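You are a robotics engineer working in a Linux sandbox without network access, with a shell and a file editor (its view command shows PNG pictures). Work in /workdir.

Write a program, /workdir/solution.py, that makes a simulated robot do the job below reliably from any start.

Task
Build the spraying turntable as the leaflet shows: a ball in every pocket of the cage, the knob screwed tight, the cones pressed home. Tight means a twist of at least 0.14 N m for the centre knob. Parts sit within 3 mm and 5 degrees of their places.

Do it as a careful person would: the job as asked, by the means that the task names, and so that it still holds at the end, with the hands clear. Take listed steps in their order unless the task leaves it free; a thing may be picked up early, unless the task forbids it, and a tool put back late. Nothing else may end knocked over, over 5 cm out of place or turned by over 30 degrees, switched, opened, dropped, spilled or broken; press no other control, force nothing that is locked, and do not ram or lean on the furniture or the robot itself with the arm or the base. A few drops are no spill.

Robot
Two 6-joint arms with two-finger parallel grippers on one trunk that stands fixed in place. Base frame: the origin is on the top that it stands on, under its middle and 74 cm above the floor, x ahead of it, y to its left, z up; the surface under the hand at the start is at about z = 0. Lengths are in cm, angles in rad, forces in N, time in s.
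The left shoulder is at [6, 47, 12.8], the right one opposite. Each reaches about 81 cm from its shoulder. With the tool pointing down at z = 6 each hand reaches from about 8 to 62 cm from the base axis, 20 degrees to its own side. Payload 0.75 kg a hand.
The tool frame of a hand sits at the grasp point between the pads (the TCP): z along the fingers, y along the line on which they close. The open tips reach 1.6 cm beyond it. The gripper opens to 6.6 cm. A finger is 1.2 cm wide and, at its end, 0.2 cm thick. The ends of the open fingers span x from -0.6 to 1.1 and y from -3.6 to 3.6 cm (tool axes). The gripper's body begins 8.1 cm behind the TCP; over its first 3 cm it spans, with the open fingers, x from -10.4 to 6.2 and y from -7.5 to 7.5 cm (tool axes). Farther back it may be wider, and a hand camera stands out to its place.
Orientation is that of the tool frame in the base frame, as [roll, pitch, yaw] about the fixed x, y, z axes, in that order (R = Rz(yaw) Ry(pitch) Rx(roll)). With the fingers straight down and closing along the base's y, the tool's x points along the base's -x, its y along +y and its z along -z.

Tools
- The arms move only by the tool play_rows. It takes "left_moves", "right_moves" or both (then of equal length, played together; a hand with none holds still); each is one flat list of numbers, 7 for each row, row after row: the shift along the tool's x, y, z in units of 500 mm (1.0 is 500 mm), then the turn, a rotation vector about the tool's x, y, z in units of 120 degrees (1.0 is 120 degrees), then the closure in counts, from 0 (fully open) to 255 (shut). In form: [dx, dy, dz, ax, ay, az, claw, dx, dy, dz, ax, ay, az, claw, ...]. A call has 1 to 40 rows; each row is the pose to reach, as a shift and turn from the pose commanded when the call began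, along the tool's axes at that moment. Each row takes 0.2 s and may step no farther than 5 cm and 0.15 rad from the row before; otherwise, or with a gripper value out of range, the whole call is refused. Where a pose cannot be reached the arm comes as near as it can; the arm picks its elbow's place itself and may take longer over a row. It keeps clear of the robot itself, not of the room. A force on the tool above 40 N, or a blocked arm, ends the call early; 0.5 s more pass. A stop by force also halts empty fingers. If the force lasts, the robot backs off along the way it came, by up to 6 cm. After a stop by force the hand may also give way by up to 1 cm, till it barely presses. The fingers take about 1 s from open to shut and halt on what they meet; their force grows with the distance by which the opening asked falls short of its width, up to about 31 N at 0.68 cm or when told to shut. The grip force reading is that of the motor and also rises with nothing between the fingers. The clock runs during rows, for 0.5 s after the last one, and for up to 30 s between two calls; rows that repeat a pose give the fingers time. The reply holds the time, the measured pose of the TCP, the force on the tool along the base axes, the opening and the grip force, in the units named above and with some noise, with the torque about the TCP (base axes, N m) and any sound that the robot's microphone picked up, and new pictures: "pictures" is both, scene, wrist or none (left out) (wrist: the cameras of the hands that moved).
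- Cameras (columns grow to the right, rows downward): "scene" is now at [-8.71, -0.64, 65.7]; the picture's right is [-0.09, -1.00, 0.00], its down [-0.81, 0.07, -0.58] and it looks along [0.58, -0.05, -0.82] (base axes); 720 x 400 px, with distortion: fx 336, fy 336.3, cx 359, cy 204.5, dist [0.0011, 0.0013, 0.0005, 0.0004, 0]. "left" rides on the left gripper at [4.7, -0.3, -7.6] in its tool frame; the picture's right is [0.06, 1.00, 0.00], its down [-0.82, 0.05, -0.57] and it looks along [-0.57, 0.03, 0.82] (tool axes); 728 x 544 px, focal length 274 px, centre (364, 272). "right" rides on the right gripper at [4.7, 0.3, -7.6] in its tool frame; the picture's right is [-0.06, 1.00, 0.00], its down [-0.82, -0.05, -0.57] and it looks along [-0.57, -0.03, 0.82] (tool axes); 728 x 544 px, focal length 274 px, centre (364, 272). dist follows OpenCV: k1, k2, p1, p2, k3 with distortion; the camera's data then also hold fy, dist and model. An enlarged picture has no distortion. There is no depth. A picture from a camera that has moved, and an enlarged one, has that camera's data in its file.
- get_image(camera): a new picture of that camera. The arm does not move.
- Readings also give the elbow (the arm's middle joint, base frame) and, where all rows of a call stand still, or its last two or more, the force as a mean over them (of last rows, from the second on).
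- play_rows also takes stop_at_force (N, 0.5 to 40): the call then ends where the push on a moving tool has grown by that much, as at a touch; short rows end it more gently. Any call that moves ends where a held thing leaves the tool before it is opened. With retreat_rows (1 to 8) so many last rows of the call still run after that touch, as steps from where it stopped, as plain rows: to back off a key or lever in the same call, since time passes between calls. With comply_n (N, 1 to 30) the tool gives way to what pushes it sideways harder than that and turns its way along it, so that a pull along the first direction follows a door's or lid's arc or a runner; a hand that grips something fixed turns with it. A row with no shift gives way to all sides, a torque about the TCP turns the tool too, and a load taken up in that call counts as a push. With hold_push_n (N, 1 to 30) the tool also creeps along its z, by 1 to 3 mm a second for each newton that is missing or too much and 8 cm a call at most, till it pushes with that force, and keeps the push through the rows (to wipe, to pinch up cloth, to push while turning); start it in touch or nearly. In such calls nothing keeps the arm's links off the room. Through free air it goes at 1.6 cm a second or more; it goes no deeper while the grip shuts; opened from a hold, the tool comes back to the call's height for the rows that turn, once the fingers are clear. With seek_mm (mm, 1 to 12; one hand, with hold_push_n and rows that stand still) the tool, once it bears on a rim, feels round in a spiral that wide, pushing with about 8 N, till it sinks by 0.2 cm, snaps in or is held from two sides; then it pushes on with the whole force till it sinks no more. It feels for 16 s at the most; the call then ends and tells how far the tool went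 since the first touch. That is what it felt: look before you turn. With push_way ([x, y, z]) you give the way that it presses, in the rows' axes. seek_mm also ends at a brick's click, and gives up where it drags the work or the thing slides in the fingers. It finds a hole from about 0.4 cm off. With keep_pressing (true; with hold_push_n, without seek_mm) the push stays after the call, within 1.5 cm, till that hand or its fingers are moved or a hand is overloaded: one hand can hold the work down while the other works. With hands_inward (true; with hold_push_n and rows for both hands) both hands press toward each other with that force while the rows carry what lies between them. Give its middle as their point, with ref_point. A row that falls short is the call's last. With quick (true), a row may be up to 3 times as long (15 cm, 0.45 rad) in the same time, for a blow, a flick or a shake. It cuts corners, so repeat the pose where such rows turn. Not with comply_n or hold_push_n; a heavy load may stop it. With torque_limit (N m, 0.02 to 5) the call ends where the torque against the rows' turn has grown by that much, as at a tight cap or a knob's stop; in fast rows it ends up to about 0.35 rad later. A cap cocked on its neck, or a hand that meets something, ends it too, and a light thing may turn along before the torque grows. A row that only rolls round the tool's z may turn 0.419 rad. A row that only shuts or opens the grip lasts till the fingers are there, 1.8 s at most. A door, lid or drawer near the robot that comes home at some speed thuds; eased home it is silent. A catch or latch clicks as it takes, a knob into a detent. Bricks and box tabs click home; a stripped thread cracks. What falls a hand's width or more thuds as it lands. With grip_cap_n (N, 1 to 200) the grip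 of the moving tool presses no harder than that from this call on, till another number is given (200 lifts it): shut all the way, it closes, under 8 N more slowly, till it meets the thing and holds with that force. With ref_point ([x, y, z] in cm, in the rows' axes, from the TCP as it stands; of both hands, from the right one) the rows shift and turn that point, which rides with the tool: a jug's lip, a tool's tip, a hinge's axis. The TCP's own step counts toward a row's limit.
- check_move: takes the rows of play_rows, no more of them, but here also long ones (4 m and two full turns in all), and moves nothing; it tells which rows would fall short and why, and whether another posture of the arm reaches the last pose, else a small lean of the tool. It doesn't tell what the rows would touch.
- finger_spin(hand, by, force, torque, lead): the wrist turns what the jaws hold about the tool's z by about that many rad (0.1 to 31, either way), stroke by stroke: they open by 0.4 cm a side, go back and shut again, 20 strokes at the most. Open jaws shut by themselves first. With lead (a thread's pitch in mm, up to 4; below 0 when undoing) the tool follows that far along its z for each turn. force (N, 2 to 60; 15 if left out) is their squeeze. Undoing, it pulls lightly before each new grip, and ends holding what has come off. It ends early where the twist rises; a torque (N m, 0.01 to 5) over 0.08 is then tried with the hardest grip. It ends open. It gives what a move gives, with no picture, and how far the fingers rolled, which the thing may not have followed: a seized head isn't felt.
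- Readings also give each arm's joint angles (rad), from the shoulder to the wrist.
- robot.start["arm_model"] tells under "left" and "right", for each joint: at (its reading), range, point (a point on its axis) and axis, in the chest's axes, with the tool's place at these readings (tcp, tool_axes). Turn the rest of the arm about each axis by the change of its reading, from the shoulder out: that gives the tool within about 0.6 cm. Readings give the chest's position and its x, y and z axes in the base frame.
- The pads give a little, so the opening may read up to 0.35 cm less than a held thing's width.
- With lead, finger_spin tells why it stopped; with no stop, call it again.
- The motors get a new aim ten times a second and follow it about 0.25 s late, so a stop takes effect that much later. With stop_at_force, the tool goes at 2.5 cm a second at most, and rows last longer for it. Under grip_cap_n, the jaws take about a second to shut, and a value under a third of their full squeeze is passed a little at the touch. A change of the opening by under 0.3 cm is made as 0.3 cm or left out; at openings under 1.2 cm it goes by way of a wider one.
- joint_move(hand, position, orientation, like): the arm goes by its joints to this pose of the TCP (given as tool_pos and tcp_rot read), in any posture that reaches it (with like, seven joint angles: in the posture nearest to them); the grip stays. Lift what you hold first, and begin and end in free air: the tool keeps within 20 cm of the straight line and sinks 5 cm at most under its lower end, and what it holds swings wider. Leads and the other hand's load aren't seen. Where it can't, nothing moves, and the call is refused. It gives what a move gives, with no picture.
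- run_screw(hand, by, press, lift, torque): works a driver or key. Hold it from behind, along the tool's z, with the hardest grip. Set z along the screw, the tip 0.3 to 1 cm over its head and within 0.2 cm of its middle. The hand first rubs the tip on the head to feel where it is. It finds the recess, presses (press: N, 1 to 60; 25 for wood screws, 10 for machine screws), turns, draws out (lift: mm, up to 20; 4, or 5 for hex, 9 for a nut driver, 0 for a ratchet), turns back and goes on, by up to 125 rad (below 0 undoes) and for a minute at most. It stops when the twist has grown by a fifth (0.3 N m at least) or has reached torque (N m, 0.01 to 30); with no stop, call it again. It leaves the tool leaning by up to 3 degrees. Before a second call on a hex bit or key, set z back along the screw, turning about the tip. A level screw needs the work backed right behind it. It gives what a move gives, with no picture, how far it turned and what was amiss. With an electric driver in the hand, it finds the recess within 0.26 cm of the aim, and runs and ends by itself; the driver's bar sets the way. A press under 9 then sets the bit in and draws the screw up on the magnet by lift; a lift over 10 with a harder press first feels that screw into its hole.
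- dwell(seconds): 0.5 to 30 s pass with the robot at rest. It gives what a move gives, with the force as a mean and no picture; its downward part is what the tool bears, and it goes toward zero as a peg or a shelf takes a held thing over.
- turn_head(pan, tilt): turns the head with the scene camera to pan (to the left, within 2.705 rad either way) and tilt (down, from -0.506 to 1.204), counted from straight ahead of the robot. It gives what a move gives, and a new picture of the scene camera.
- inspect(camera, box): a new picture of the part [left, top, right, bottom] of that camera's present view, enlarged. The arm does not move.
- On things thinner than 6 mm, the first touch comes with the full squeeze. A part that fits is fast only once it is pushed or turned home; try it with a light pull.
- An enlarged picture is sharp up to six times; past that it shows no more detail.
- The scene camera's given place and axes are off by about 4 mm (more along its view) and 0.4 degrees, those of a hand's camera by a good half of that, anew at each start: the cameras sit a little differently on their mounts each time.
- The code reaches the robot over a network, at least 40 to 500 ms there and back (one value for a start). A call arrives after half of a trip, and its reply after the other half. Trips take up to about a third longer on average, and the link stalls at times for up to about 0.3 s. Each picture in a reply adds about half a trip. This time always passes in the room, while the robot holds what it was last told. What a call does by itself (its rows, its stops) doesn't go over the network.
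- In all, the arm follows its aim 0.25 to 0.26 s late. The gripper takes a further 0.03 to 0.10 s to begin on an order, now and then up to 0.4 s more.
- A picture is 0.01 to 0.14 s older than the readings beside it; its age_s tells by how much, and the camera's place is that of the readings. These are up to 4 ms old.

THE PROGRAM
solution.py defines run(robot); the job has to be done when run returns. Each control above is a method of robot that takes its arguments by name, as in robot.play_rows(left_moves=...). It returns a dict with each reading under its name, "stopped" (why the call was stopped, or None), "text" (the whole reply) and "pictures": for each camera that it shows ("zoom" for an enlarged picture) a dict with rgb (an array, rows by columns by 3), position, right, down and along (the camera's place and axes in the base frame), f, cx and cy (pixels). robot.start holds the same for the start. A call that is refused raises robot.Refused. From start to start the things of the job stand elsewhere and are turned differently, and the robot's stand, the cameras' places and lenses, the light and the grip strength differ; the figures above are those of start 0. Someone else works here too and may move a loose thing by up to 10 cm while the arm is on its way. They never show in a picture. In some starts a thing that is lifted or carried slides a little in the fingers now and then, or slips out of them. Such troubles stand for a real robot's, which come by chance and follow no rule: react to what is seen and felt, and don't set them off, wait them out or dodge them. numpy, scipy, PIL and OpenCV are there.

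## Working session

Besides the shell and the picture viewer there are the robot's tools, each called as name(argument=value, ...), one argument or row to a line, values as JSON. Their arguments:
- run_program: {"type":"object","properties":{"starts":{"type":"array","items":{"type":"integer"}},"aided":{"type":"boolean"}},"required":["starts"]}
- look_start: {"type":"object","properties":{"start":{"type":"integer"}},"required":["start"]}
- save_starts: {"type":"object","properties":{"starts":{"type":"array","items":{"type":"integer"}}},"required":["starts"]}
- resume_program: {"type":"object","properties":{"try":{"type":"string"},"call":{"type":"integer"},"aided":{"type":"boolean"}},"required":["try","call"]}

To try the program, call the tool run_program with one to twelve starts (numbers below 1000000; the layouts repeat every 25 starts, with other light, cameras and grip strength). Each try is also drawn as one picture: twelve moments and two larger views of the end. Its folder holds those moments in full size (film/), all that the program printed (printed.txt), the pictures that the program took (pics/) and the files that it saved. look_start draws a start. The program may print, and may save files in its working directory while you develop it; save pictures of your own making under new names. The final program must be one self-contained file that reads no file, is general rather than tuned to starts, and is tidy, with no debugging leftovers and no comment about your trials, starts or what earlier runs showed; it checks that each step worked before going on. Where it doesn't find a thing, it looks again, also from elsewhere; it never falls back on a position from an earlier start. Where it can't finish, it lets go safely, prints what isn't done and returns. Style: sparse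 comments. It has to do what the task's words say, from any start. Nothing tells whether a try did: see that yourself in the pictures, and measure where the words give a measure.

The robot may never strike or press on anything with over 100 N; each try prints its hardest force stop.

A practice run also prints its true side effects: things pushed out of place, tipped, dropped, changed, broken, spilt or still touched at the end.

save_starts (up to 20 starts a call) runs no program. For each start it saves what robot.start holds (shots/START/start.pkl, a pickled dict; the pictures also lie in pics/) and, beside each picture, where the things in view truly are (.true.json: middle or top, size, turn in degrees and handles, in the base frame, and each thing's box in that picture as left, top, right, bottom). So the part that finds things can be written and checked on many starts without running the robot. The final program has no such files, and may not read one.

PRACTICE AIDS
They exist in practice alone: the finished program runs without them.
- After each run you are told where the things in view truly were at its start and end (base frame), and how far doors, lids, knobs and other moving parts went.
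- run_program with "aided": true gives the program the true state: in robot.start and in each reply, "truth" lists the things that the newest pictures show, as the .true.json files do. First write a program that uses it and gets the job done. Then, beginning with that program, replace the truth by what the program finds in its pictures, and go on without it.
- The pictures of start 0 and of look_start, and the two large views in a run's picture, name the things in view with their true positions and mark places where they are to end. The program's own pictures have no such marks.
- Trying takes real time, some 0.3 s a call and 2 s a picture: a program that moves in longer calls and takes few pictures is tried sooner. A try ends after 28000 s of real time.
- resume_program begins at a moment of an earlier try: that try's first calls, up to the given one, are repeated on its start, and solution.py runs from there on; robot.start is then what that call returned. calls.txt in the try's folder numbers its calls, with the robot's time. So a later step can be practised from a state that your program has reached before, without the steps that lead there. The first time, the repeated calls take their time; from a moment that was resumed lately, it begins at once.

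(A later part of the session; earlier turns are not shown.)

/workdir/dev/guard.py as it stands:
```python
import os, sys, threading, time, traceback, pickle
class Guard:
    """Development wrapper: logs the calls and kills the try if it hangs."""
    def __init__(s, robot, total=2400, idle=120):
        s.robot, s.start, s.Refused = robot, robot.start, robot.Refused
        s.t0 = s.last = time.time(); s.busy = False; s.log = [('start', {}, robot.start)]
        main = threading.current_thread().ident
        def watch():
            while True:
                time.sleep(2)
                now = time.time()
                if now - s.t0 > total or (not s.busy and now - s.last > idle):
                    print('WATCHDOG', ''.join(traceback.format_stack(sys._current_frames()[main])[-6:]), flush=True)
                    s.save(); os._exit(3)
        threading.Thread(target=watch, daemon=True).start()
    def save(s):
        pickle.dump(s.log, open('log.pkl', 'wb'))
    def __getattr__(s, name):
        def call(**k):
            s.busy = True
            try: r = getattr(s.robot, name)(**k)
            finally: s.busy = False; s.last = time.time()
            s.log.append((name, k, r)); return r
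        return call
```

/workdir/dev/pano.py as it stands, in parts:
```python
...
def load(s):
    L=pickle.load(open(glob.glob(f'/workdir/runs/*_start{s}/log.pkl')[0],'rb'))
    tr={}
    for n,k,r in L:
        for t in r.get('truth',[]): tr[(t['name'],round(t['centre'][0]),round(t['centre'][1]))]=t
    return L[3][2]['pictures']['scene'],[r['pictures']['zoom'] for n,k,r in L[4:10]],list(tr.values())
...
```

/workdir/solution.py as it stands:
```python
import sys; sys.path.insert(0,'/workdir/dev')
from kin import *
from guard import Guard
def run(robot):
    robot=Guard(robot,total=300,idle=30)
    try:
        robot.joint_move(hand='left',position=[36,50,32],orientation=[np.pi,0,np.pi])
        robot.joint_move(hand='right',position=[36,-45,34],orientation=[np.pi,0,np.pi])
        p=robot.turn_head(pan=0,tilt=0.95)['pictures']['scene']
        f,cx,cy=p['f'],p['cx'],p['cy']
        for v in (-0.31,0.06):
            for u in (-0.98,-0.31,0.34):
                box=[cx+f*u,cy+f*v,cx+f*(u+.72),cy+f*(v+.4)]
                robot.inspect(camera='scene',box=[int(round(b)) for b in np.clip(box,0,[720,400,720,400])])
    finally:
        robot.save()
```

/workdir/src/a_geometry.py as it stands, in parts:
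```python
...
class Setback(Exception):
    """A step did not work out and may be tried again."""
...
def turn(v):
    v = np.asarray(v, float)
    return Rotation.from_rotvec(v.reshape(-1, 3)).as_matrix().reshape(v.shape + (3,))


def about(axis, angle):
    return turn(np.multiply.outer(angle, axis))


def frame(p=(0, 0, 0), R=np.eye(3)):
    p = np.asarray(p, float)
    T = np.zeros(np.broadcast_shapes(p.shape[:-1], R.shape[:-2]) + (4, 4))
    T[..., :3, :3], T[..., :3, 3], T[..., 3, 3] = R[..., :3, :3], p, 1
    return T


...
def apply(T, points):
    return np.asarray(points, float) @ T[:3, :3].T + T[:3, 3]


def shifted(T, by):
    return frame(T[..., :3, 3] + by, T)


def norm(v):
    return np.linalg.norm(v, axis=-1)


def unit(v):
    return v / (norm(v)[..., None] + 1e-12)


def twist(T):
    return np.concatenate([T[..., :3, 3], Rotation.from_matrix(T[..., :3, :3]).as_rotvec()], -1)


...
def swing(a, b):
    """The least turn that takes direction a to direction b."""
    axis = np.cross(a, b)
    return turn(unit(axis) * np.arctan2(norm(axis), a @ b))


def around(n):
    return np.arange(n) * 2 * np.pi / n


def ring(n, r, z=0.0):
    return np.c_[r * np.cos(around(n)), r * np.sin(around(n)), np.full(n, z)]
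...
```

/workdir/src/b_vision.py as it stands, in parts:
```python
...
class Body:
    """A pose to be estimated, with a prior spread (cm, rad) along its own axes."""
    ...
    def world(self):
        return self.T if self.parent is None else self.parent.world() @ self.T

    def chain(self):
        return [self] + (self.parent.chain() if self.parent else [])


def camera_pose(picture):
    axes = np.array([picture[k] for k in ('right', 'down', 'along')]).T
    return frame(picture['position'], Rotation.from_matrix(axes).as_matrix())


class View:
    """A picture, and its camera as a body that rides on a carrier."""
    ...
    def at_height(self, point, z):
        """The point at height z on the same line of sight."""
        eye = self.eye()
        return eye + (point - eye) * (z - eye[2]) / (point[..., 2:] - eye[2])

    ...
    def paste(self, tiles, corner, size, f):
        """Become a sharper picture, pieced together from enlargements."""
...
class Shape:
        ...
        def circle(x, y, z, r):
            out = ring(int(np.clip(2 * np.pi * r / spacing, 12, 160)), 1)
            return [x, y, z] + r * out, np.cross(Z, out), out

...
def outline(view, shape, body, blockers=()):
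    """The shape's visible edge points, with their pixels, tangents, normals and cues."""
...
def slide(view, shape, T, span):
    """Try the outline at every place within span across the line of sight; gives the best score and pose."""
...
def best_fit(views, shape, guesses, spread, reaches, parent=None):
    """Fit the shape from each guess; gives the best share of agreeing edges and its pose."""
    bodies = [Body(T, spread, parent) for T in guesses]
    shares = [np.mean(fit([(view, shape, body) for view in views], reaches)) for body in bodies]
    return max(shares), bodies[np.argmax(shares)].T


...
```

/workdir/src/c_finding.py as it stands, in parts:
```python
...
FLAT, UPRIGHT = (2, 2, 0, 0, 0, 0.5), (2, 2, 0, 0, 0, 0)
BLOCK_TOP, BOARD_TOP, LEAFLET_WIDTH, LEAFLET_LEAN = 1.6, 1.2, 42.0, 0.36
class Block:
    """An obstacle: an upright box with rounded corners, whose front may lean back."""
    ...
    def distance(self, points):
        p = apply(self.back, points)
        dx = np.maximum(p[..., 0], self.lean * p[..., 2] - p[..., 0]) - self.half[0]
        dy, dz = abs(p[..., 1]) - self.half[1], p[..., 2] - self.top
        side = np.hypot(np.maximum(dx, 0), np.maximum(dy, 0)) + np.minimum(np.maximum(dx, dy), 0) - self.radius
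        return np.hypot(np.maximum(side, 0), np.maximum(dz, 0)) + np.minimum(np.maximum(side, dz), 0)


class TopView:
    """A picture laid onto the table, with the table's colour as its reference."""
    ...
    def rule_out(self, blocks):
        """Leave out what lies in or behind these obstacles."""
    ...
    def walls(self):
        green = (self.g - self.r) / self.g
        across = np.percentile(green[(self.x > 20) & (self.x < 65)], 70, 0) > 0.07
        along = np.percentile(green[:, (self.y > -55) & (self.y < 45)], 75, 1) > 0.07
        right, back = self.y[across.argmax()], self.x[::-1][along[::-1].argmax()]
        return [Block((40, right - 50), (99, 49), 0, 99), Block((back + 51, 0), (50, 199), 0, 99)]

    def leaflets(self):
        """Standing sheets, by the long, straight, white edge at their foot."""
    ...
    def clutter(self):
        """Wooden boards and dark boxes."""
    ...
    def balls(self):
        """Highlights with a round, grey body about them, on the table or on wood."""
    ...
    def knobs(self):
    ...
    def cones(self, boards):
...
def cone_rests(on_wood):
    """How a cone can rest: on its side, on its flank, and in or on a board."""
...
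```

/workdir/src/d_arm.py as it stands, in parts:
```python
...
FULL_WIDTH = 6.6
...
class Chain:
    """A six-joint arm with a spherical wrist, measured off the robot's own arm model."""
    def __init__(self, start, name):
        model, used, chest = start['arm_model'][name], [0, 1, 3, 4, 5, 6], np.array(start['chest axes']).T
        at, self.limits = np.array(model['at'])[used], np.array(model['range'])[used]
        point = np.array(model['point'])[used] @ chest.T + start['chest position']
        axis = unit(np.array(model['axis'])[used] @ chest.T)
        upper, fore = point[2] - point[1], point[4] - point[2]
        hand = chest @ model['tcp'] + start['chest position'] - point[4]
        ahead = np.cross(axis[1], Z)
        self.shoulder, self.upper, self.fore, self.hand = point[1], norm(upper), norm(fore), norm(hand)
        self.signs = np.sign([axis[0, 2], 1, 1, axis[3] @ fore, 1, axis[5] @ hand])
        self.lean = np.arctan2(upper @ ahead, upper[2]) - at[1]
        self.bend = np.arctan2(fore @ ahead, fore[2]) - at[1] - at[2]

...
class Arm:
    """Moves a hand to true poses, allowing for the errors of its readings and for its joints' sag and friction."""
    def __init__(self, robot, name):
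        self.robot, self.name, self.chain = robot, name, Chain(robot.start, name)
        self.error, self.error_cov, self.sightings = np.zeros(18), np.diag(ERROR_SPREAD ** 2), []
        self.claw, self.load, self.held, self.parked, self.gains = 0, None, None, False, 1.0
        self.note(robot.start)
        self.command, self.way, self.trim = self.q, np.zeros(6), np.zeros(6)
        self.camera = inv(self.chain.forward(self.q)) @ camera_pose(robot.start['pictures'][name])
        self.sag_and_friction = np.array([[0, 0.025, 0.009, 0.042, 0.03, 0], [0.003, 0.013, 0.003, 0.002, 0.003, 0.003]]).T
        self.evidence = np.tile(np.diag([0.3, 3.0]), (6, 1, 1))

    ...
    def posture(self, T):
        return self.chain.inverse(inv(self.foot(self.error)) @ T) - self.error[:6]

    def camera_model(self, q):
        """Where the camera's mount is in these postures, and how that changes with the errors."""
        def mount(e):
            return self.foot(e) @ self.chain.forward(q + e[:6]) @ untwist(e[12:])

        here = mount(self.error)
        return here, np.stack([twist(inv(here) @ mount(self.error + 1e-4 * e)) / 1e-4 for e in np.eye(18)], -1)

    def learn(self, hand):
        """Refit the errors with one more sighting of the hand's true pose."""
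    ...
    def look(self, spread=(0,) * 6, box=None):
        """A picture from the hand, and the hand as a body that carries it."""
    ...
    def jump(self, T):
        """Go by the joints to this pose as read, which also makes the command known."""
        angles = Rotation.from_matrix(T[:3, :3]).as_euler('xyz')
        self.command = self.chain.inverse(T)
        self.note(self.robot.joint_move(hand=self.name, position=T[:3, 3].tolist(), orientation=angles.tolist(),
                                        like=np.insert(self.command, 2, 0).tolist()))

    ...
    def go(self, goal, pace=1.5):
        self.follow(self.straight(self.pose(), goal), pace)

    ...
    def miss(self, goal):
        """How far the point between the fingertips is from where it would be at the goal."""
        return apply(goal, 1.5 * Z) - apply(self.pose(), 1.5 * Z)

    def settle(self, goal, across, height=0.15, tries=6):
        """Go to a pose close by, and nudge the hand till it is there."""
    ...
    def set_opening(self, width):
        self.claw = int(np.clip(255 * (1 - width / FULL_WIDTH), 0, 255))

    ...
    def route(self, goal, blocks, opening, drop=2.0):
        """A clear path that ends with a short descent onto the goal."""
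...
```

```bash
cd /workdir/src; cat > e_bench.py <<'EOF'
from d_arm import *  #dev


# ---------------------------------------------------------------- the bench: what lies where

SPINS = frame(R=about(Z, around(24)))


class Kind:
    """A kind of part: its shape, its width in the grip, and the leans of the hand that can take it."""

    def __init__(self, name, shape, width, middle, depth, leans):
        self.name, self.shape, self.width, self.middle = name, shape, width, middle * Z
        self.opening, self.leans = width + 1.8, np.array(sorted({s * a for a in leans for s in (-1, 1)}))
        self.awkward = np.array([leans[abs(a)] for a in self.leans], float)
        inset = np.outer(0.25 * abs(np.sin(self.leans)) * (shape is CONE) - depth, Z)
        self.grips = frame(self.middle, about(Y, self.leans) @ DOWN) @ frame(inset)
        if shape is BALL:
            self.bulk = np.array([[0, 0, 0, BALL.radius]])
        elif shape.solids[0, 3] > 5:
            plate = np.concatenate([ring(int(3 * r) + 1, r, 0.5) for r in np.linspace(0, shape.solids[0, 3] - 0.5, 5)])
            self.bulk = np.c_[plate, np.full(len(plate), 0.5)]
        else:
            self.bulk = np.array([[0, 0, z, r] for z, r in ((0.5, 0.5), (1.75, 1.3), (3.2, 1), (4.6, 0.5))]
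                                 if shape is CONE else [[0, 0, 1.5, 1.6]])

    def blocks(self, T):
        if self.shape is BALL or T[2, 2] < 0.7:
            return [Block(p, (0, 0), r, p[2] + r) for p, r in zip(apply(T, self.bulk[:, :3]), self.bulk[:, 3])]
        return [Block(apply(T, [x, y, z]), (0, 0), (r0 + r1) / 2, apply(T, [x, y, z])[2])
                for x, y, _, r0, z, r1 in self.shape.solids]


BASES = Kind('base', BASE, 1.5, 0, 0, {0: 0})
CAGES = Kind('cage', CAGE, 3.8, 1.7, 1.1, {0: 0, 0.25: 2, 0.5: 5})
PLATTERS = Kind('platter', PLATTER, 3.8, 1.8, 1.0, {0: 0, 0.25: 2, 0.5: 5})
BALLS = Kind('ball', BALL, 2.5, 0, 1.05, {0: 0, 0.25: 0.4, 0.5: 1.2, 0.75: 3})
KNOBS = Kind('knob', KNOB, 3.15, 1.0, 1.0, {0: 0, 0.3: 50, 0.55: 52})
CONES = Kind('cone', CONE, 2.6, 1.75, 1.15, {0: 0, 0.35: 0.3, 0.7: 0.5, 0.9: 0.7, 1.1: 1.5, 1.27: 3, 1.57: 50, 1.9: 50})
SEAT = {BASES: 0.0, CAGES: 1.4, PLATTERS: 3.9}
SYMMETRY = {BASES: 1, CAGES: 8, PLATTERS: 4}


def levelled(T, z):
    return frame([*T[:2, 3], z], swing(T[:3, 2], Z) @ T[:3, :3])


class Bench:
    """What the head's camera tells of the room, the loose parts and the turntable as far as it is built."""

    def __init__(self, robot):
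        self.robot, self.gains, self.camera = robot, 1.0, None
        self.room, self.clutter, self.loose = [], [], {}
        self.top, self.stack, self.fitted = BASES, None, []
        self.own = [Block((0, 0), (0, 0), 6, 70)]
        for name in ('left', 'right'):
            shoulder = Chain(robot.start, name).shoulder
            self.own += [Block(shoulder, (0, 0), 12.5, 2.5), Block(shoulder, (0, 0), 8.5, 14)]

    def view(self, picture):
        return View(picture, self.camera, self.camera.prior, self.gains)

    def enlarge(self, low, high):
        """An enlargement between two corners, given as directions from the head's camera."""
        wide, size = self.wide, np.array(self.wide['rgb'].shape[1::-1])
        half = size * np.clip(max((high - low) * wide['f'] / size), 1 / 6, 1) / 2
        middle = np.clip((low + high) / 2 * wide['f'] + [wide['cx'], wide['cy']], half, size - half)
        box = np.r_[middle - half, middle + half].round().astype(int).tolist()
        return self.view(self.robot.inspect(camera='scene', box=box)['pictures']['zoom'])

    def close_up(self, points):
        q = apply(inv(camera_pose(self.wide)), points)
        return self.enlarge((q[:, :2] / q[:, 2:]).min(0), (q[:, :2] / q[:, 2:]).max(0))

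    def stack_view(self):
        return self.close_up(self.stack[:3, 3] + np.r_[ring(12, 10.5, -1), ring(12, 8.5, 6)])

    def panorama(self):
        self.wide = self.robot.turn_head(pan=0.0, tilt=0.95)['pictures']['scene']
        if self.camera is None:
            self.camera = Body(frame(self.wide['position']))
            gains = TopView(self.view(self.wide)).gains
            self.gains = gains / gains.mean()
        view, corner, tile = self.view(self.wide), np.array([-0.98, -0.31]), np.array([0.72, 0.4])
        corners = [corner + [0.66 * i, 0.37 * j] for i in range(3) for j in range(2)]
        view.paste([self.enlarge(c, c + tile) for c in corners], corner, np.array([2.04, 0.77]), 1000)
        return view

    def find_disc(self, top, kind, z, blockers=()):
        angles = np.arange(0, 2 * np.pi / SYMMETRY[kind] - 0.01, 0.26) if kind is not BASES else [0]
        guesses = [frame(top.view.at_height(p, z + 1) - Z, about(Z, a)) for p in top.discs(kind.shape) for a in angles]
        share, T = best_fit([top.view], kind.shape, guesses, (2, 2, 1, 0.02, 0.02, 0.5), (12, 8, 5, 3)) if guesses else (0, None)
        say('disc', kind.name, share, T[:3, 3] if share else None)  #dev
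        return T if share > 0.35 else None

    def survey(self):
        """Find everything anew. The arms have to be out of the way."""
        view = self.panorama()
        top = TopView(view)
        self.room = top.walls()
        top.rule_out(self.room)
        self.room += top.leaflets()
        top.rule_out(self.room[2:])
        waiting = [k for k in (CAGES, PLATTERS) if SEAT[k] > SEAT[self.top]]
        discs = {k: self.find_disc(top, k, SEAT[k] * (k is self.top)) for k in [self.top] + waiting}
        if self.stack is None and all(T is not None for T in discs.values()):
            bodies = {k: Body(levelled(T, 0), FLAT) for k, T in discs.items()}
            self.camera.spread[:] = np.repeat([0.4, 0.007], 3)
            fit([(view, k.shape, b) for k, b in bodies.items()], (10, 6, 3, 2, 2))
            self.camera.spread[:] = 0
            discs, top = {k: b.T for k, b in bodies.items()}, TopView(view)
            top.rule_out(self.room)
        elif self.stack is None or discs[self.top] is None:
            raise Setback('the ' + ' and the '.join(k.name for k, T in discs.items() if T is None) + ' cannot be seen')
        self.restack(discs[self.top])
        self.loose = {k: [discs[k]] * (discs[k] is not None) for k in waiting}
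        top.rule_out(self.own + self.stack_blocks() + self.loose_blocks())
        self.clutter = top.clutter()
        self.loose.update({kind: self.find_small(top, kind) for kind in (BALLS, KNOBS, CONES)})
        say('survey', self.stack[:3, 3], {k.name: np.array([T[:3, 3] for T in v]) for k, v in self.loose.items()})  #dev
        show('survey', view, [(k.shape, Body(T)) for k, v in self.loose.items() for T in v] + [(self.top.shape, Body(self.stack))])  #dev

    def find_small(self, top, kind):
        if kind is CONES:
            return top.cones([b for b in self.clutter if b.top <= BLOCK_TOP])
        return [self.resting(top.view, kind, T) for T in (top.balls() if kind is BALLS else top.knobs())]

    def resting(self, view, kind, T):
        """A ball's or the knob's pose along the line of sight, on the table or on a board."""
        low = BALL.radius * (kind is BALLS)
        for board in self.clutter:
            point = view.at_height(T[:3, 3], board.top + 0.92 * low)
            if board.top <= BLOCK_TOP and board.distance(point * [1, 1, 0]) < 0:
                return frame(point)
        return frame(view.at_height(T[:3, 3], low))

    def restack(self, T):
        """Take the top disc's new pose, in the turn nearest to the one it had."""
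        options = levelled(T, SEAT[self.top]) @ frame(R=about(Z, around(SYMMETRY[self.top])))
        self.stack = options[0 if self.stack is None else (options[:, :3, 0] @ self.stack[:3, 0]).argmax()]

    def stack_sight(self, view, body, *blockers):
        return view, self.top.shape, body, [(k.shape, Body(T, parent=body)) for k, T in self.fitted] + list(blockers)

    def stack_blocks(self):
        blocks = BASES.blocks(frame(self.stack[:3, 3] * [1, 1, 0])) + self.top.blocks(self.stack)
        return blocks + [b for kind, T in self.fitted for b in kind.blocks(self.stack @ T)]

    def loose_blocks(self, but=None):
        return [b for kind, poses in self.loose.items() for T in poses if T is not but for b in kind.blocks(T)]

    def blocks(self, but=None):
        return self.room + self.own + self.clutter + self.stack_blocks() + self.loose_blocks(but)

    def remove(self, kind, part):
        self.loose[kind] = [T for T in self.loose[kind] if T is not part]

    def recognise(self, view, kind, part):
        """The part's pose in a close picture, or None where it is no longer there."""
        if kind is BALLS:
            score, T = slide(view, BALL, part, 1.5)
            share, T = best_fit([view], BALL, [self.resting(view, kind, T)], UPRIGHT, (2.5, 2))
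            say('ball seen', score, share, T[:3, 3] - part[:3, 3])  #dev
            return T if score > 0.36 else None
        guesses = [part]
        if kind is CONES:
            middle = apply(part, [0, 0, 2.45])
            rests = [T for T in cone_rests(middle[2] > 2) if T[:3, 2] @ part[:3, 2] > 0.75 or T[2, 2] > 0.9]
            guesses += [shifted(T, (middle - apply(T, [0, 0, 2.45])) * [1, 1, 0]) for T in rests]
        fits = []
        for guess in guesses:
            T = slide(view, kind.shape, guess, 1.5)[1]
            foot = view.at_height(apply(T, kind.middle), apply(guess, kind.middle)[2])
            carrier = Body(frame(foot), (1, 1, 0.12, 0, 0, 0.3) if kind not in SEAT else (1, 1, 0.3, 0.02, 0.02, 0.3))
            body = Body(frame(-guess[:3, :3] @ kind.middle, guess), parent=carrier)
            fits.append((fit([(view, kind.shape, body)], (14, 8, 5, 3, 2, 2))[0], body.world()))
        share, T = max(fits, key=lambda f: f[0])
        say(kind.name, 'seen', share, T[:3, 3] - part[:3, 3], T[:3, 2], part[:3, 2])  #dev
        return T if share > 0.42 else None
EOF
cat > f_job.py <<'EOF'
from e_bench import *  #dev


# ---------------------------------------------------------------- handling parts

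PARKS = {'left': frame([36, 50, 32], DOWN), 'right': frame([36, -45, 34], DOWN)}
FIT_PLAN = 14.0


def standoff(tool):
    return shifted(tool, 2.5 * Z - 3 * tool[..., :3, 2])


class Handling:
    """Calibrating the arms, choosing grips, and taking parts up and setting them down."""

    def __init__(self, robot):
        self.robot, self.bench = robot, Bench(robot)
        self.arms = [Arm(robot, name) for name in PARKS]

    def travel(self, arm, goal, but=None):
        for other in self.arms:
            if other is not arm:
                self.park(other)
        opening = FULL_WIDTH * (1 - arm.claw / 255) if arm.load is None else arm.load.width
        arm.travel(arm.route(goal, self.bench.blocks(but), opening))

    def park(self, arm):
        if not arm.parked:
            arm.travel(arm.route(PARKS[arm.name], self.bench.blocks(), arm.width, 0))
            arm.parked = True

    def survey(self):
        for arm in self.arms:
            self.park(arm)
        self.bench.survey()

    def calibrate(self, arm):
        """Look at the discs from the postures that tell most about the errors of the arm's readings."""
        bench = self.bench
        discs = [(bench.top.shape, Body(bench.stack))] + [(k.shape, Body(T)) for k in SEAT for T in bench.loose.get(k, [])]
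        discs.sort(key=lambda d: norm(d[1].T[:3, 3] - arm.chain.shoulder))
        leans = turn([[0, 0, 0], [0, 0.6, 0], [0, -0.6, 0], [0.55, 0, 0], [-0.55, 0, 0]]) @ DOWN
        tools = np.concatenate([frame(body.T[:3, 3] + 2 * Z, SPINS[::2, None, :3, :3] @ leans).reshape(-1, 4, 4)
                                for _, body in discs[:2]]) @ frame([-0.5, 0, -12.5])
        q = arm.posture(tools)
        cost = arm.cost(q, FULL_WIDTH, bench.blocks())
        for nudge in (*ring(4, 2.5), -3 * Z):
            cost += arm.cost(arm.posture(shifted(tools, nudge)), FULL_WIDTH, bench.blocks()) / 3
        tools, q, cost = tools[cost < 4], q[cost < 4], cost[cost < 4]
        for _ in range(12):
            if len(arm.sightings) >= 7:
                return
            J = arm.camera_model(q)[1] / np.repeat([0.06, 0.003], 3)[:, None]
            news = np.linalg.slogdet(np.eye(6) + J @ arm.error_cov @ np.swapaxes(J, 1, 2))[1]
            k = (news - cost - 0.7 * abs(q - arm.q).max(1)).argmax()
            cost[k] = np.inf
            self.travel(arm, tools[k])
            if not arm.sightings:
                gains = TopView(arm.look()[0]).gains
                arm.gains = arm.gains * gains / gains.mean()
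            view, hand = arm.look((1.5, 1.5, 1.5, 0.1, 0.1, 0.1))
            near = [(view, shape, body) for shape, body in discs if norm(body.T[:3, 3] - hand.T[:3, 3]) < 25]
            near.sort(key=lambda s: norm(s[2].T[:3, 3] - apply(hand.T, 12 * Z)))
            J = arm.camera_model(arm.q[None])[1][0]
            doubt = np.sqrt(np.diag(J @ arm.error_cov @ J.T)[3:5].max())
            tries, steps = [], (0, -0.07, 0.07) if doubt > 0.02 else (0,)
            for guess in [hand.prior @ frame(R=turn([a, b, 0])) for a in steps for b in steps]:
                hand.T = guess
                fit(near[:1], (20, 14, 9, 5))
                tries.append((fit(near, (5, 3, 2))[0], hand.T, hand.cov))
            share, hand.T, hand.cov = max(tries, key=lambda t: t[0])
            say('calibrate', arm.name, share, doubt, twist(inv(hand.prior) @ hand.T) * np.repeat([10, 57], 3), arm.gains)  #dev
            show('cal', view, [s[1:] for s in near])  #dev
            if share > 0.35:
                arm.learn(hand)
        raise Setback(f'the {arm.name} hand does not see the discs where the head does')

    # Choosing.

    def placings(self, arm, kind, held, goals, blocks):
        """Tool poses that put a held part at one of the goals, in any turn; their costs and their goals."""
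        helds = frame(held[:3, 3], inv(kind.grips)) if kind is BALLS else held[None]
        tools = goals[:, None, None] @ SPINS[:, None] @ inv(helds)
        which = np.broadcast_to(np.arange(len(goals))[:, None, None], tools.shape[:3]).ravel()
        awkward = np.broadcast_to(kind.awkward * 2 if kind is BALLS else 0, tools.shape[:3]).ravel()
        tools = tools.reshape(-1, 4, 4)
        cost = awkward + arm.cost(arm.posture(tools), kind.width + 1, blocks)
        return tools, cost + 0.5 * arm.cost(arm.posture(shifted(tools, 5 * Z)), kind.width + 1, blocks), which

    def onward(self, arm, kind, goals):
        """For each lean of the grip, the cost of putting the part at a goal."""
        blocks = self.bench.blocks()
        if kind is BALLS:
            return kind.awkward + self.placings(arm, kind, inv(kind.grips[0]), goals, blocks)[1].min()
        return np.array([awkward + self.placings(arm, kind, inv(grip), goals, blocks)[1].min() if awkward < 50 else np.inf
                         for grip, awkward in zip(kind.grips, kind.awkward)])

    def takings(self, arm, kind, part):
        """Grips on a part by turn and lean, and their costs."""
        grips, blocks = SPINS[:, None] @ kind.grips, self.bench.blocks(part)
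        tools = part @ grips.reshape(-1, 4, 4)
        q = arm.posture(tools)
        cost = arm.cost(q, kind.opening, blocks) + 0.25 * np.nan_to_num(abs(q[:, 3:] - arm.q[3:]).max(1))
        ok = cost < 60
        cost[ok] += 0.5 * arm.cost(arm.posture(standoff(tools[ok])), kind.opening, blocks)
        return grips, cost.reshape(grips.shape[:2])

    def direct_plan(self, kind, parts, onward):
        plans = []
        for arm, then in onward.items():
            for part in parts if then.min() < 100 else ():
                grips, cost = self.takings(arm, kind, part)
                k = np.unravel_index((cost + then).argmin(), cost.shape)
                plans.append(((cost + then)[k] + 0.5 * arm.parked, arm, part, grips[k], None))
        return min(plans, key=lambda p: p[0], default=(np.inf,))

    def free_places(self, kind, part=None):
        """Poses on bare table, well clear of everything, the ones that both arms reach first."""
        grid = np.stack(np.meshgrid(np.arange(16, 52, 2.0), np.arange(-40, 41, 2.0), 0), -1).reshape(-1, 3)
        room = np.min([b.distance(grid) for b in self.bench.blocks(part)], 0) - norm(kind.bulk[:, :2]).max()
        reach = np.max([norm(grid - arm.chain.shoulder) for arm in self.arms], 0)
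        score, places = np.minimum(room, 8) - 0.35 * np.maximum(reach - 54, 0) - 50 * (room < 3), []
        for _ in range(3):
            places.append(grid[score.argmax()])
            score[norm(grid - places[-1]) < 10] = -np.inf
        if kind is not CONES:
            return frame(np.array(places) + BALL.radius * Z * (kind is BALLS))
        return np.array([frame(p + 1.3 * Z) @ spin @ frame([-2.2, 0, 0], about(Y, np.pi / 2)) for p in places for spin in SPINS[::2]])

    def relay_plan(self, kind, parts, onward):
        """A plan that first lays a part where, and how, it can be taken for its goal."""
        plans = []
        for part in parts:
            places = self.free_places(kind, part)
            later = np.array([self.direct_plan(kind, [T], onward)[0] for T in places])
            best = later.argsort()[:4]
            for arm in self.arms:
                grips, cost = self.takings(arm, kind, part)
                cost = cost + kind.awkward % 50 * (kind is not CONES)
                for k in zip(*np.unravel_index(cost.argsort(None)[:8], cost.shape)):
                    _, down, which = self.placings(arm, kind, inv(grips[k]), shifted(places[best], 0.1 * Z), self.bench.blocks(part))
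                    total = down + later[best][which]
                    plans.append((cost[k] + total.min(), arm, part, grips[k], places[best][which[total.argmin()]]))
            if min(p[0] for p in plans) < FIT_PLAN:
                break
        return min(plans, key=lambda p: p[0])

    def plan(self, kind, goals):
        parts = self.bench.loose[kind]
        onward = {arm: self.onward(arm, kind, goals) for arm in self.arms}
        plan = self.direct_plan(kind, parts, onward)
        if plan[0] > FIT_PLAN:
            relay = self.relay_plan(kind, parts, onward)
            say('relay', plan[0], relay[0])  #dev
            plan = relay if relay[0] + 4 < plan[0] else plan
        if plan[0] > 45:
            raise Setback(f'no hand can get at the {kind.name}')
        say('plan', kind.name, plan[0], plan[1].name, plan[2][:3, 3], 'lean', np.arccos(-plan[3][2, 2]), plan[4] is not None and plan[4][:3, 3])  #dev
        return plan[1:]

    # Taking and setting down.

    def fetch(self, kind, goals):
        """Take up a part so that it can be put at one of the goals; gives the arm that holds it."""
        for _ in range(5):
            if not self.bench.loose.get(kind):
                raise Setback(f'no loose {kind.name} is to be seen')
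            arm, part, grip, relay = self.plan(kind, goals)
            if self.take(arm, kind, part, grip):
                if relay is None:
                    return arm
                self.set_down(arm, relay[None])
        raise Setback(f'the {kind.name} could not be brought over')

    def take(self, arm, kind, part, grip):
        """False where the part lies otherwise than planned for."""
        bench = self.bench
        arm.set_opening(kind.opening)
        self.travel(arm, standoff(part @ grip))
        view, _ = arm.look()
        seen = bench.recognise(view, kind, part)
        show('take', view, [(kind.shape, Body(part if seen is None else seen))])  #dev
        if seen is None:
            raise Setback(f'the {kind.name} is not where it was')
        bench.remove(kind, part)
        if seen[:3, 2] @ part[:3, 2] < 0.96 or norm(seen[:3, 3] - part[:3, 3]) > 1.6:
            bench.loose[kind].append(seen)
            return False
        tool = seen @ grip
        arm.go(shifted(tool, 1.2 * Z))
        arm.trim += 0.7 * (arm.posture(shifted(tool, 1.2 * Z)) - arm.q)
        arm.go(tool, 0.8)
        arm.settle(tool, 0.17, 0.17, 3)
        held = inv(arm.pose()) @ seen
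        arm.grip(0)
        say('grip', arm.width, held[:3, 3])  #dev
        middle = apply(held, kind.middle) * [1, 0, 1]
        arm.load, arm.held = kind, frame(middle, swing(held[:3, 2], unit(held[:3, 2] * [1, 0, 1])) @ held[:3, :3]) @ frame(-kind.middle)
        self.check_hold(arm)
        arm.go(shifted(arm.pose(), 3.5 * Z), 1.2)
        self.check_hold(arm)
        return True

    def check_hold(self, arm):
        if not -0.6 < arm.width - arm.load.width < 0.3:
            name, arm.load = arm.load.name, None
            raise Setback(f'the {name} is not in the fingers')

    def carry(self, arm, goals, hover):
        """Bring the held part over one of the goals; gives its number and the tool's pose there."""
        kind, blocks = arm.load, self.bench.blocks()
        tools, cost, which = self.placings(arm, kind, arm.held, goals, blocks)
        k = np.argmin(cost + 0.4 * np.nan_to_num(abs(arm.posture(tools) - arm.q).max(1)))
        say('carry', cost[k], which[k], tools[k][:3, 2])  #dev
        if cost[k] > 45:
            raise Setback(f'the {kind.name} cannot be brought to its place in this grip')
        self.travel(arm, shifted(tools[k], hover * Z))
        self.check_hold(arm)
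        return which[k], tools[k]

    def let_go(self, arm, rise):
        width, arm.load = arm.load.width, None
        arm.grip(width + 1.1)
        arm.go(shifted(arm.pose(), rise * Z), 1.5)

    def set_down(self, arm, places):
        kind = arm.load
        k, tool = self.carry(arm, places, 1.5)
        arm.go(shifted(tool, 0.05 * Z), 0.6)
        arm.settle(tool, 0.5, 0.1, 2)
        self.let_go(arm, 4.5)
        self.bench.loose[kind].append(places[k])

    def aim(self, arm, seat):
        """The tool pose that puts the held part on a seat of the top disc, by both cameras."""
        bench, kind = self.bench, arm.load
        wide = bench.stack_view()
        near, hand = arm.look((0.15, 0.15, 0.15, 0.005, 0.005, 0.005))
        stack = Body(bench.stack, (0.5, 0.5, 0.05, 0.003, 0.003, 0.2 * (bench.top is not BASES)))
        grip = Body(frame(apply(arm.held, kind.middle)), (0.25, 0.08, 0.25) + (0.015, 0.07, 0.015), hand)
        part = Body(frame(-arm.held[:3, :3] @ kind.middle, arm.held), (0, 0, 0, 0, 0, 0.05 * (kind in SEAT)), grip)
        sights = [bench.stack_sight(view, stack, (kind.shape, part)) for view in (near, wide)]
        sights += [(view, kind.shape, part) for view in ((near,) if kind is BALLS else (near, wide))]
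        shares = fit(sights, (9, 6, 4, 3, 2, 2))
        say('aim', np.array(shares), 'hand', twist(inv(hand.prior) @ hand.T) * np.repeat([10, 57], 3), 'stack', twist(inv(stack.prior) @ stack.T) * np.repeat([10, 57], 3), 'grip', twist(inv(grip.prior) @ grip.T) * np.repeat([10, 57], 3))  #dev
        for view in (near, wide): show('aim', view, [(bench.top.shape, stack), (kind.shape, part)])  #dev
        if max(shares[:2]) < 0.25:
            raise Setback('the turntable is not where it was')
        bench.restack(stack.T)
        arm.held = grip.T @ part.T
        goal, now = hand.prior @ inv(hand.T) @ stack.T @ frame(seat), hand.prior @ arm.held
        upright = np.eye(3) if kind is BALLS else swing(now[:3, 2], goal[:3, 2])
        return frame(goal[:3, 3], upright @ now[:3, :3]) @ inv(arm.held)


# ---------------------------------------------------------------- the leaflet's steps

class Job(Handling):

    def begin(self):
        for arm in self.arms:
            arm.jump(PARKS[arm.name])
            arm.parked = True
        self.survey()
        for arm in self.arms:
            self.calibrate(arm)

    def seats(self, points):
        return self.bench.stack @ frame(points)

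    def fit_disc(self, kind):
        bench = self.bench
        seat, hover = (SEAT[kind] - SEAT[bench.top]) * Z, 8.5 - SEAT[kind]
        arm = self.fetch(kind, self.seats(seat[None]))
        self.carry(arm, self.seats(seat[None]), hover + 0.4)
        tool = self.aim(arm, seat)
        arm.go(shifted(tool, hover * Z), 0.8)
        arm.settle(shifted(tool, hover * Z), 0.07, 0.3)
        tool = self.aim(arm, seat)
        arm.settle(shifted(tool, (hover - 0.5) * Z), 0.07, 0.2)
        for height in (hover - 2.9, 0.1):
            arm.go(shifted(tool, height * Z), 0.6)
            say('down', height, arm.miss(shifted(tool, height * Z)))  #dev
            if arm.miss(shifted(tool, height * Z))[2] < -0.8:
                raise Setback(f'the {kind.name} does not slide down the post')
        pose = arm.pose() @ arm.held
        self.let_go(arm, 9.5 - SEAT[kind] - 1.2)
        bench.top, bench.stack, bench.fitted = kind, levelled(pose, SEAT[kind]), []

    def fit_ball(self):
        bench = self.bench
        free = np.array([p for p in POCKETS if all(norm(p - T[:3, 3]) > 1 for _, T in bench.fitted)])
        seats = free + 0.45 * Z
        arm = self.fetch(BALLS, self.seats(seats))
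        k, _ = self.carry(arm, self.seats(seats), 1.6)
        tool = self.aim(arm, seats[k])
        arm.go(shifted(tool, 0.7 * Z), 0.8)
        arm.settle(shifted(tool, 0.7 * Z), 0.15, 0.3, 3)
        arm.go(tool, 0.5)
        say('ball down', arm.miss(tool) * 10)  #dev
        self.let_go(arm, 5)
        bench.fitted.append((BALLS, frame(free[k])))


def run(robot):
    job = Job(robot)
    job.begin()
    mark(job, 'cage')  #dev
    job.fit_disc(CAGES)
    for _ in range(8):
        mark(job, 'ball')  #dev
        job.fit_ball()
    mark(job, 'platter')  #dev
    job.fit_disc(PLATTERS)
    job.survey()
    mark(job, 'knob')  #dev
EOF
cd ../dev; cat > tail.py <<'EOF'

# ---- development hooks
import sys as _sys, pickle as _pickle, time as _time, traceback as _tb, os as _os, io as _io
_sys.path.insert(0, '/workdir/dev')
from guard import Guard as _Guard
np.set_printoptions(suppress=True, precision=2, linewidth=250)
_S = {'n': 0, 'robot': None, 'base': 0}
def _calls(): return _S['base'] + len(_S['robot'].log) - 1 if _S['robot'] else 0
def say(*a):
    with open('log.txt', 'a') as f:
        print('%d' % _calls(), *[('%.2f' % x if isinstance(x, float) else ' '.join(str(x).split())) for x in a], file=f)
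def show(name, view, items):
    im = np.clip(view.rgb, 0, 255).astype(np.uint8)[..., ::-1].copy()
    for shape, body in items:
        for u in outline(view, shape, body)[1]:
            cv2.circle(im, tuple(int(x * 16) for x in u), 9, (0, 0, 255), -1, cv2.LINE_AA, 4)
    _S['n'] += 1
    _os.makedirs('seen', exist_ok=True); cv2.imwrite('seen/%03d_%d_%s.jpg' % (_calls(), _S['n'] % 10, name), im, [1, 92])
_KINDS = {k: v for k, v in globals().items() if isinstance(v, (Kind, Shape, Sphere))}
class _P(_pickle.Pickler):
    def persistent_id(s, o):
        if o is _S['robot']: return 'robot'
        if isinstance(o, type) and o.__module__ == __name__: return 'class ' + o.__name__
        for k, v in _KINDS.items():
            if o is v: return k
class _U(_pickle.Unpickler):
    def persistent_load(s, k): return _S['robot'] if k == 'robot' else globals()[k.split()[-1]]
def mark(job, name):
    say('=====', name, 'clock', [r['clock'] for _, _, r in _S['robot'].log if 'clock' in r][-1], 'real', _time.time() - _S['robot'].t0)
    _os.makedirs('state', exist_ok=True)
    with open('state/%d.pkl' % _calls(), 'wb') as f: _P(f).dump(job)
def _load(path):
    _S['base'] = int(_os.path.basename(path)[:-4])
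    return _U(open(path, 'rb')).load()
_run = run
def run(robot):
    robot = _S['robot'] = _Guard(robot, total=3000, idle=120)
    try:
        if '_trial' in globals(): _trial(robot)
        else: _run(robot)
    except Exception:
        say(_tb.format_exc()); print(_tb.format_exc()[-900:])
    finally:
        say('end real', _time.time() - robot.t0)
        _pickle.dump([(n, k, {a: ({c: {x: y for x, y in p.items() if x != 'rgb'} for c, p in b.items()} if a == 'pictures' else b) for a, b in r.items()}) for n, k, r in robot.log], open('log.pkl', 'wb'))
EOF
cat > build.py <<'EOF'
import sys,glob,re
mode=sys.argv[1]
lines=[l for f in sorted(glob.glob('/workdir/src/[a-z]_*.py')) for l in open(f).read().splitlines(True)]
lines=[l for l in lines if not re.match(r'from [a-z]_\w+ import',l)]
if mode=='final':
    s=''.join(l for l in lines if not l.rstrip().endswith('#dev'))
    s=re.sub(r'\n{4,}','\n\n\n',s).rstrip()+'\n'
else:
    s=''.join(lines)+open('/workdir/dev/tail.py').read()
    if len(sys.argv)>2: s+=open(sys.argv[2]).read()
compile(s,'solution.py','exec'); open('/workdir/solution.py','w').write(s)
EOF
python3 build.py dev; cd ..; python3 -c "import solution" && python3 -m pyflakes solution.py 2>&1 | head
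```

```text
python3.13: No module named pyflakes
```

run_program(
  starts=[3],
  aided=true,
)

```text
start 3: the program ran to its end; ended at 6 s after 9 calls; force stops 0; side effects: none; picture: runs/010_start3/film.png
truly, at the start (base frame, cm): ball cage middle [27.5, 22.7, 1.2], turned 68.0 degrees; turntable platter middle [22.8, -30.2, 1.4], turned -95.0 degrees; steel ball middle [47.1, 28.1, 2.2], turned 157.0 degrees; steel ball middle [53.9, 25.1, 1.3], turned -22.0 degrees; steel ball middle [33.1, 37.5, 1.3], turned 42.0 degrees; steel ball middle [45.4, 13.4, 2.5], turned -149.0 degrees; steel ball middle [43.4, 37.8, 1.3], turned -36.0 degrees; steel ball middle [50.9, 37.7, 1.3], turned 59.0 degrees; steel ball middle [63.0, 30.2, 1.3], turned 140.0 degrees; steel ball middle [49.1, 2.7, 1.3], turned 34.0 degrees; centre knob middle [46.1, -12.3, 0.9], turned -90.0 degrees; paint cone middle [41.6, -23.5, 1.3], turned -120.0 degrees; paint cone middle [40.0, -31.5, 1.3], turned -145.0 degrees; paint cone middle [55.3, -26.2, 1.3], turned 72.0 degrees; paint cone middle [65.1, -32.2, 1.1], turned -91.0 degrees; turntable base middle [32.0, -1.0, 3.8], turned -90.0 degrees
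truly, at the end (base frame, cm): ball cage middle [27.5, 22.7, 1.2], turned 68.0 degrees; turntable platter middle [22.8, -30.2, 1.4], turned -95.0 degrees; steel ball middle [47.1, 28.1, 2.2], turned 157.0 degrees; steel ball middle [53.9, 25.1, 1.3], turned -22.0 degrees; steel ball middle [33.1, 37.5, 1.3], turned 42.0 degrees; steel ball middle [45.4, 13.4, 2.5], turned -149.0 degrees; steel ball middle [43.4, 37.8, 1.3], turned -36.0 degrees; steel ball middle [50.9, 37.7, 1.3], turned 59.0 degrees; steel ball middle [63.0, 30.2, 1.3], turned 140.0 degrees; steel ball middle [49.1, 2.7, 1.3], turned 34.0 degrees; centre knob middle [46.1, -12.3, 0.9], turned -90.0 degrees; paint cone middle [41.6, -23.5, 1.3], turned -120.0 degrees; paint cone middle [40.0, -31.5, 1.3], turned -145.0 degrees; paint cone middle [55.3, -26.2, 1.3], turned 72.0 degrees; paint cone middle [65.1, -32.2, 1.1], turned -91.0 degrees; copper knob middle [44.0, 53.3, 2.2], turned 90.0 degrees
Traceback (most recent call last):
  File "solution.py", line 1352, in run
    else: _run(robot)
          ~~~~^^^^^^^
  File "solution.py", line 1303, in run
    job.begin()
    ~~~~~~~~~^^
  File "solution.py", line 1260, in begin
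    self.survey()
    ~~~~~~~~~~~^^
  File "solution.py", line 1031, in survey
    self.bench.survey()
    ~~~~~~~~~~~~~~~~~^^
  File "solution.py", line 931, in survey
    raise Setback('the ' + ' and the '.join(k.name for k, T in discs.items() if T is None) + ' cannot be seen')
<run_path>.Setback: the base cannot be seen
```

```bash
cd /workdir && ls && ls runs && cat runs/010_start3/log.txt | head -50 && ls runs/010_start3 runs/010_start3/pics && wc -l src/*.py dev/*.py
```

```text
dev
pics
runs
shots
solution.py
src
start0
003_start11
004_start11
005_start11
007_start11
007_start3
007_start7
008_start8
009_start25
009_start26
009_start27
009_start28
009_start29
009_start30
009_start31
009_start32
009_start33
009_start34
009_start35
009_start36
010_start3
9 disc base 0.11 [32.69 -1.32 -0.03]
9 disc cage 0.95 [27.52 22.47 0.75]
9 disc platter 0.90 [ 22.81 -30.54 0.98]
9 Traceback (most recent call last): File "solution.py", line 1352, in run else: _run(robot) ~~~~^^^^^^^ File "solution.py", line 1303, in run job.begin() ~~~~~~~~~^^ File "solution.py", line 1260, in begin self.survey() ~~~~~~~~~~~^^ File "solution.py", line 1031, in survey self.bench.survey() ~~~~~~~~~~~~~~~~~^^ File "solution.py", line 931, in survey raise Setback('the ' + ' and the '.join(k.name for k, T in discs.items() if T is None) + ' cannot be seen') <run_path>.Setback: the base cannot be seen
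9 end real 6.94
runs/010_start3:
calls.txt
film
film.png
log.pkl
log.txt
pics
printed.txt
solution.py

runs/010_start3/pics:
000_left.json
000_left.png
000_right.json
000_right.png
000_scene.json
000_scene.png
003_scene.json
003_scene.png
004_zoom.json
004_zoom.png
005_zoom.json
005_zoom.png
006_zoom.json
006_zoom.png
007_zoom.json
007_zoom.png
008_zoom.json
008_zoom.png
009_zoom.json
009_zoom.png
    75 src/a_geometry.py
   257 src/b_vision.py
   215 src/c_finding.py
   274 src/d_arm.py
   179 src/e_bench.py
   317 src/f_job.py
    19 dev/an1.py
    10 dev/an10.py
    35 dev/an2.py
    46 dev/an3.py
    28 dev/an4.py
    41 dev/an5.py
    31 dev/an6.py
    35 dev/an7.py
    32 dev/an8.py
    38 dev/an9.py
    11 dev/build.py
    24 dev/guard.py
    60 dev/kin.py
    35 dev/lib0.py
    12 dev/mont.py
    31 dev/pano.py
    14 dev/shapes.py
    13 dev/t_ball.py
    36 dev/t_find.py
    14 dev/t_ortho.py
    45 dev/tail.py
   235 dev/vis.py
  2162 total
```

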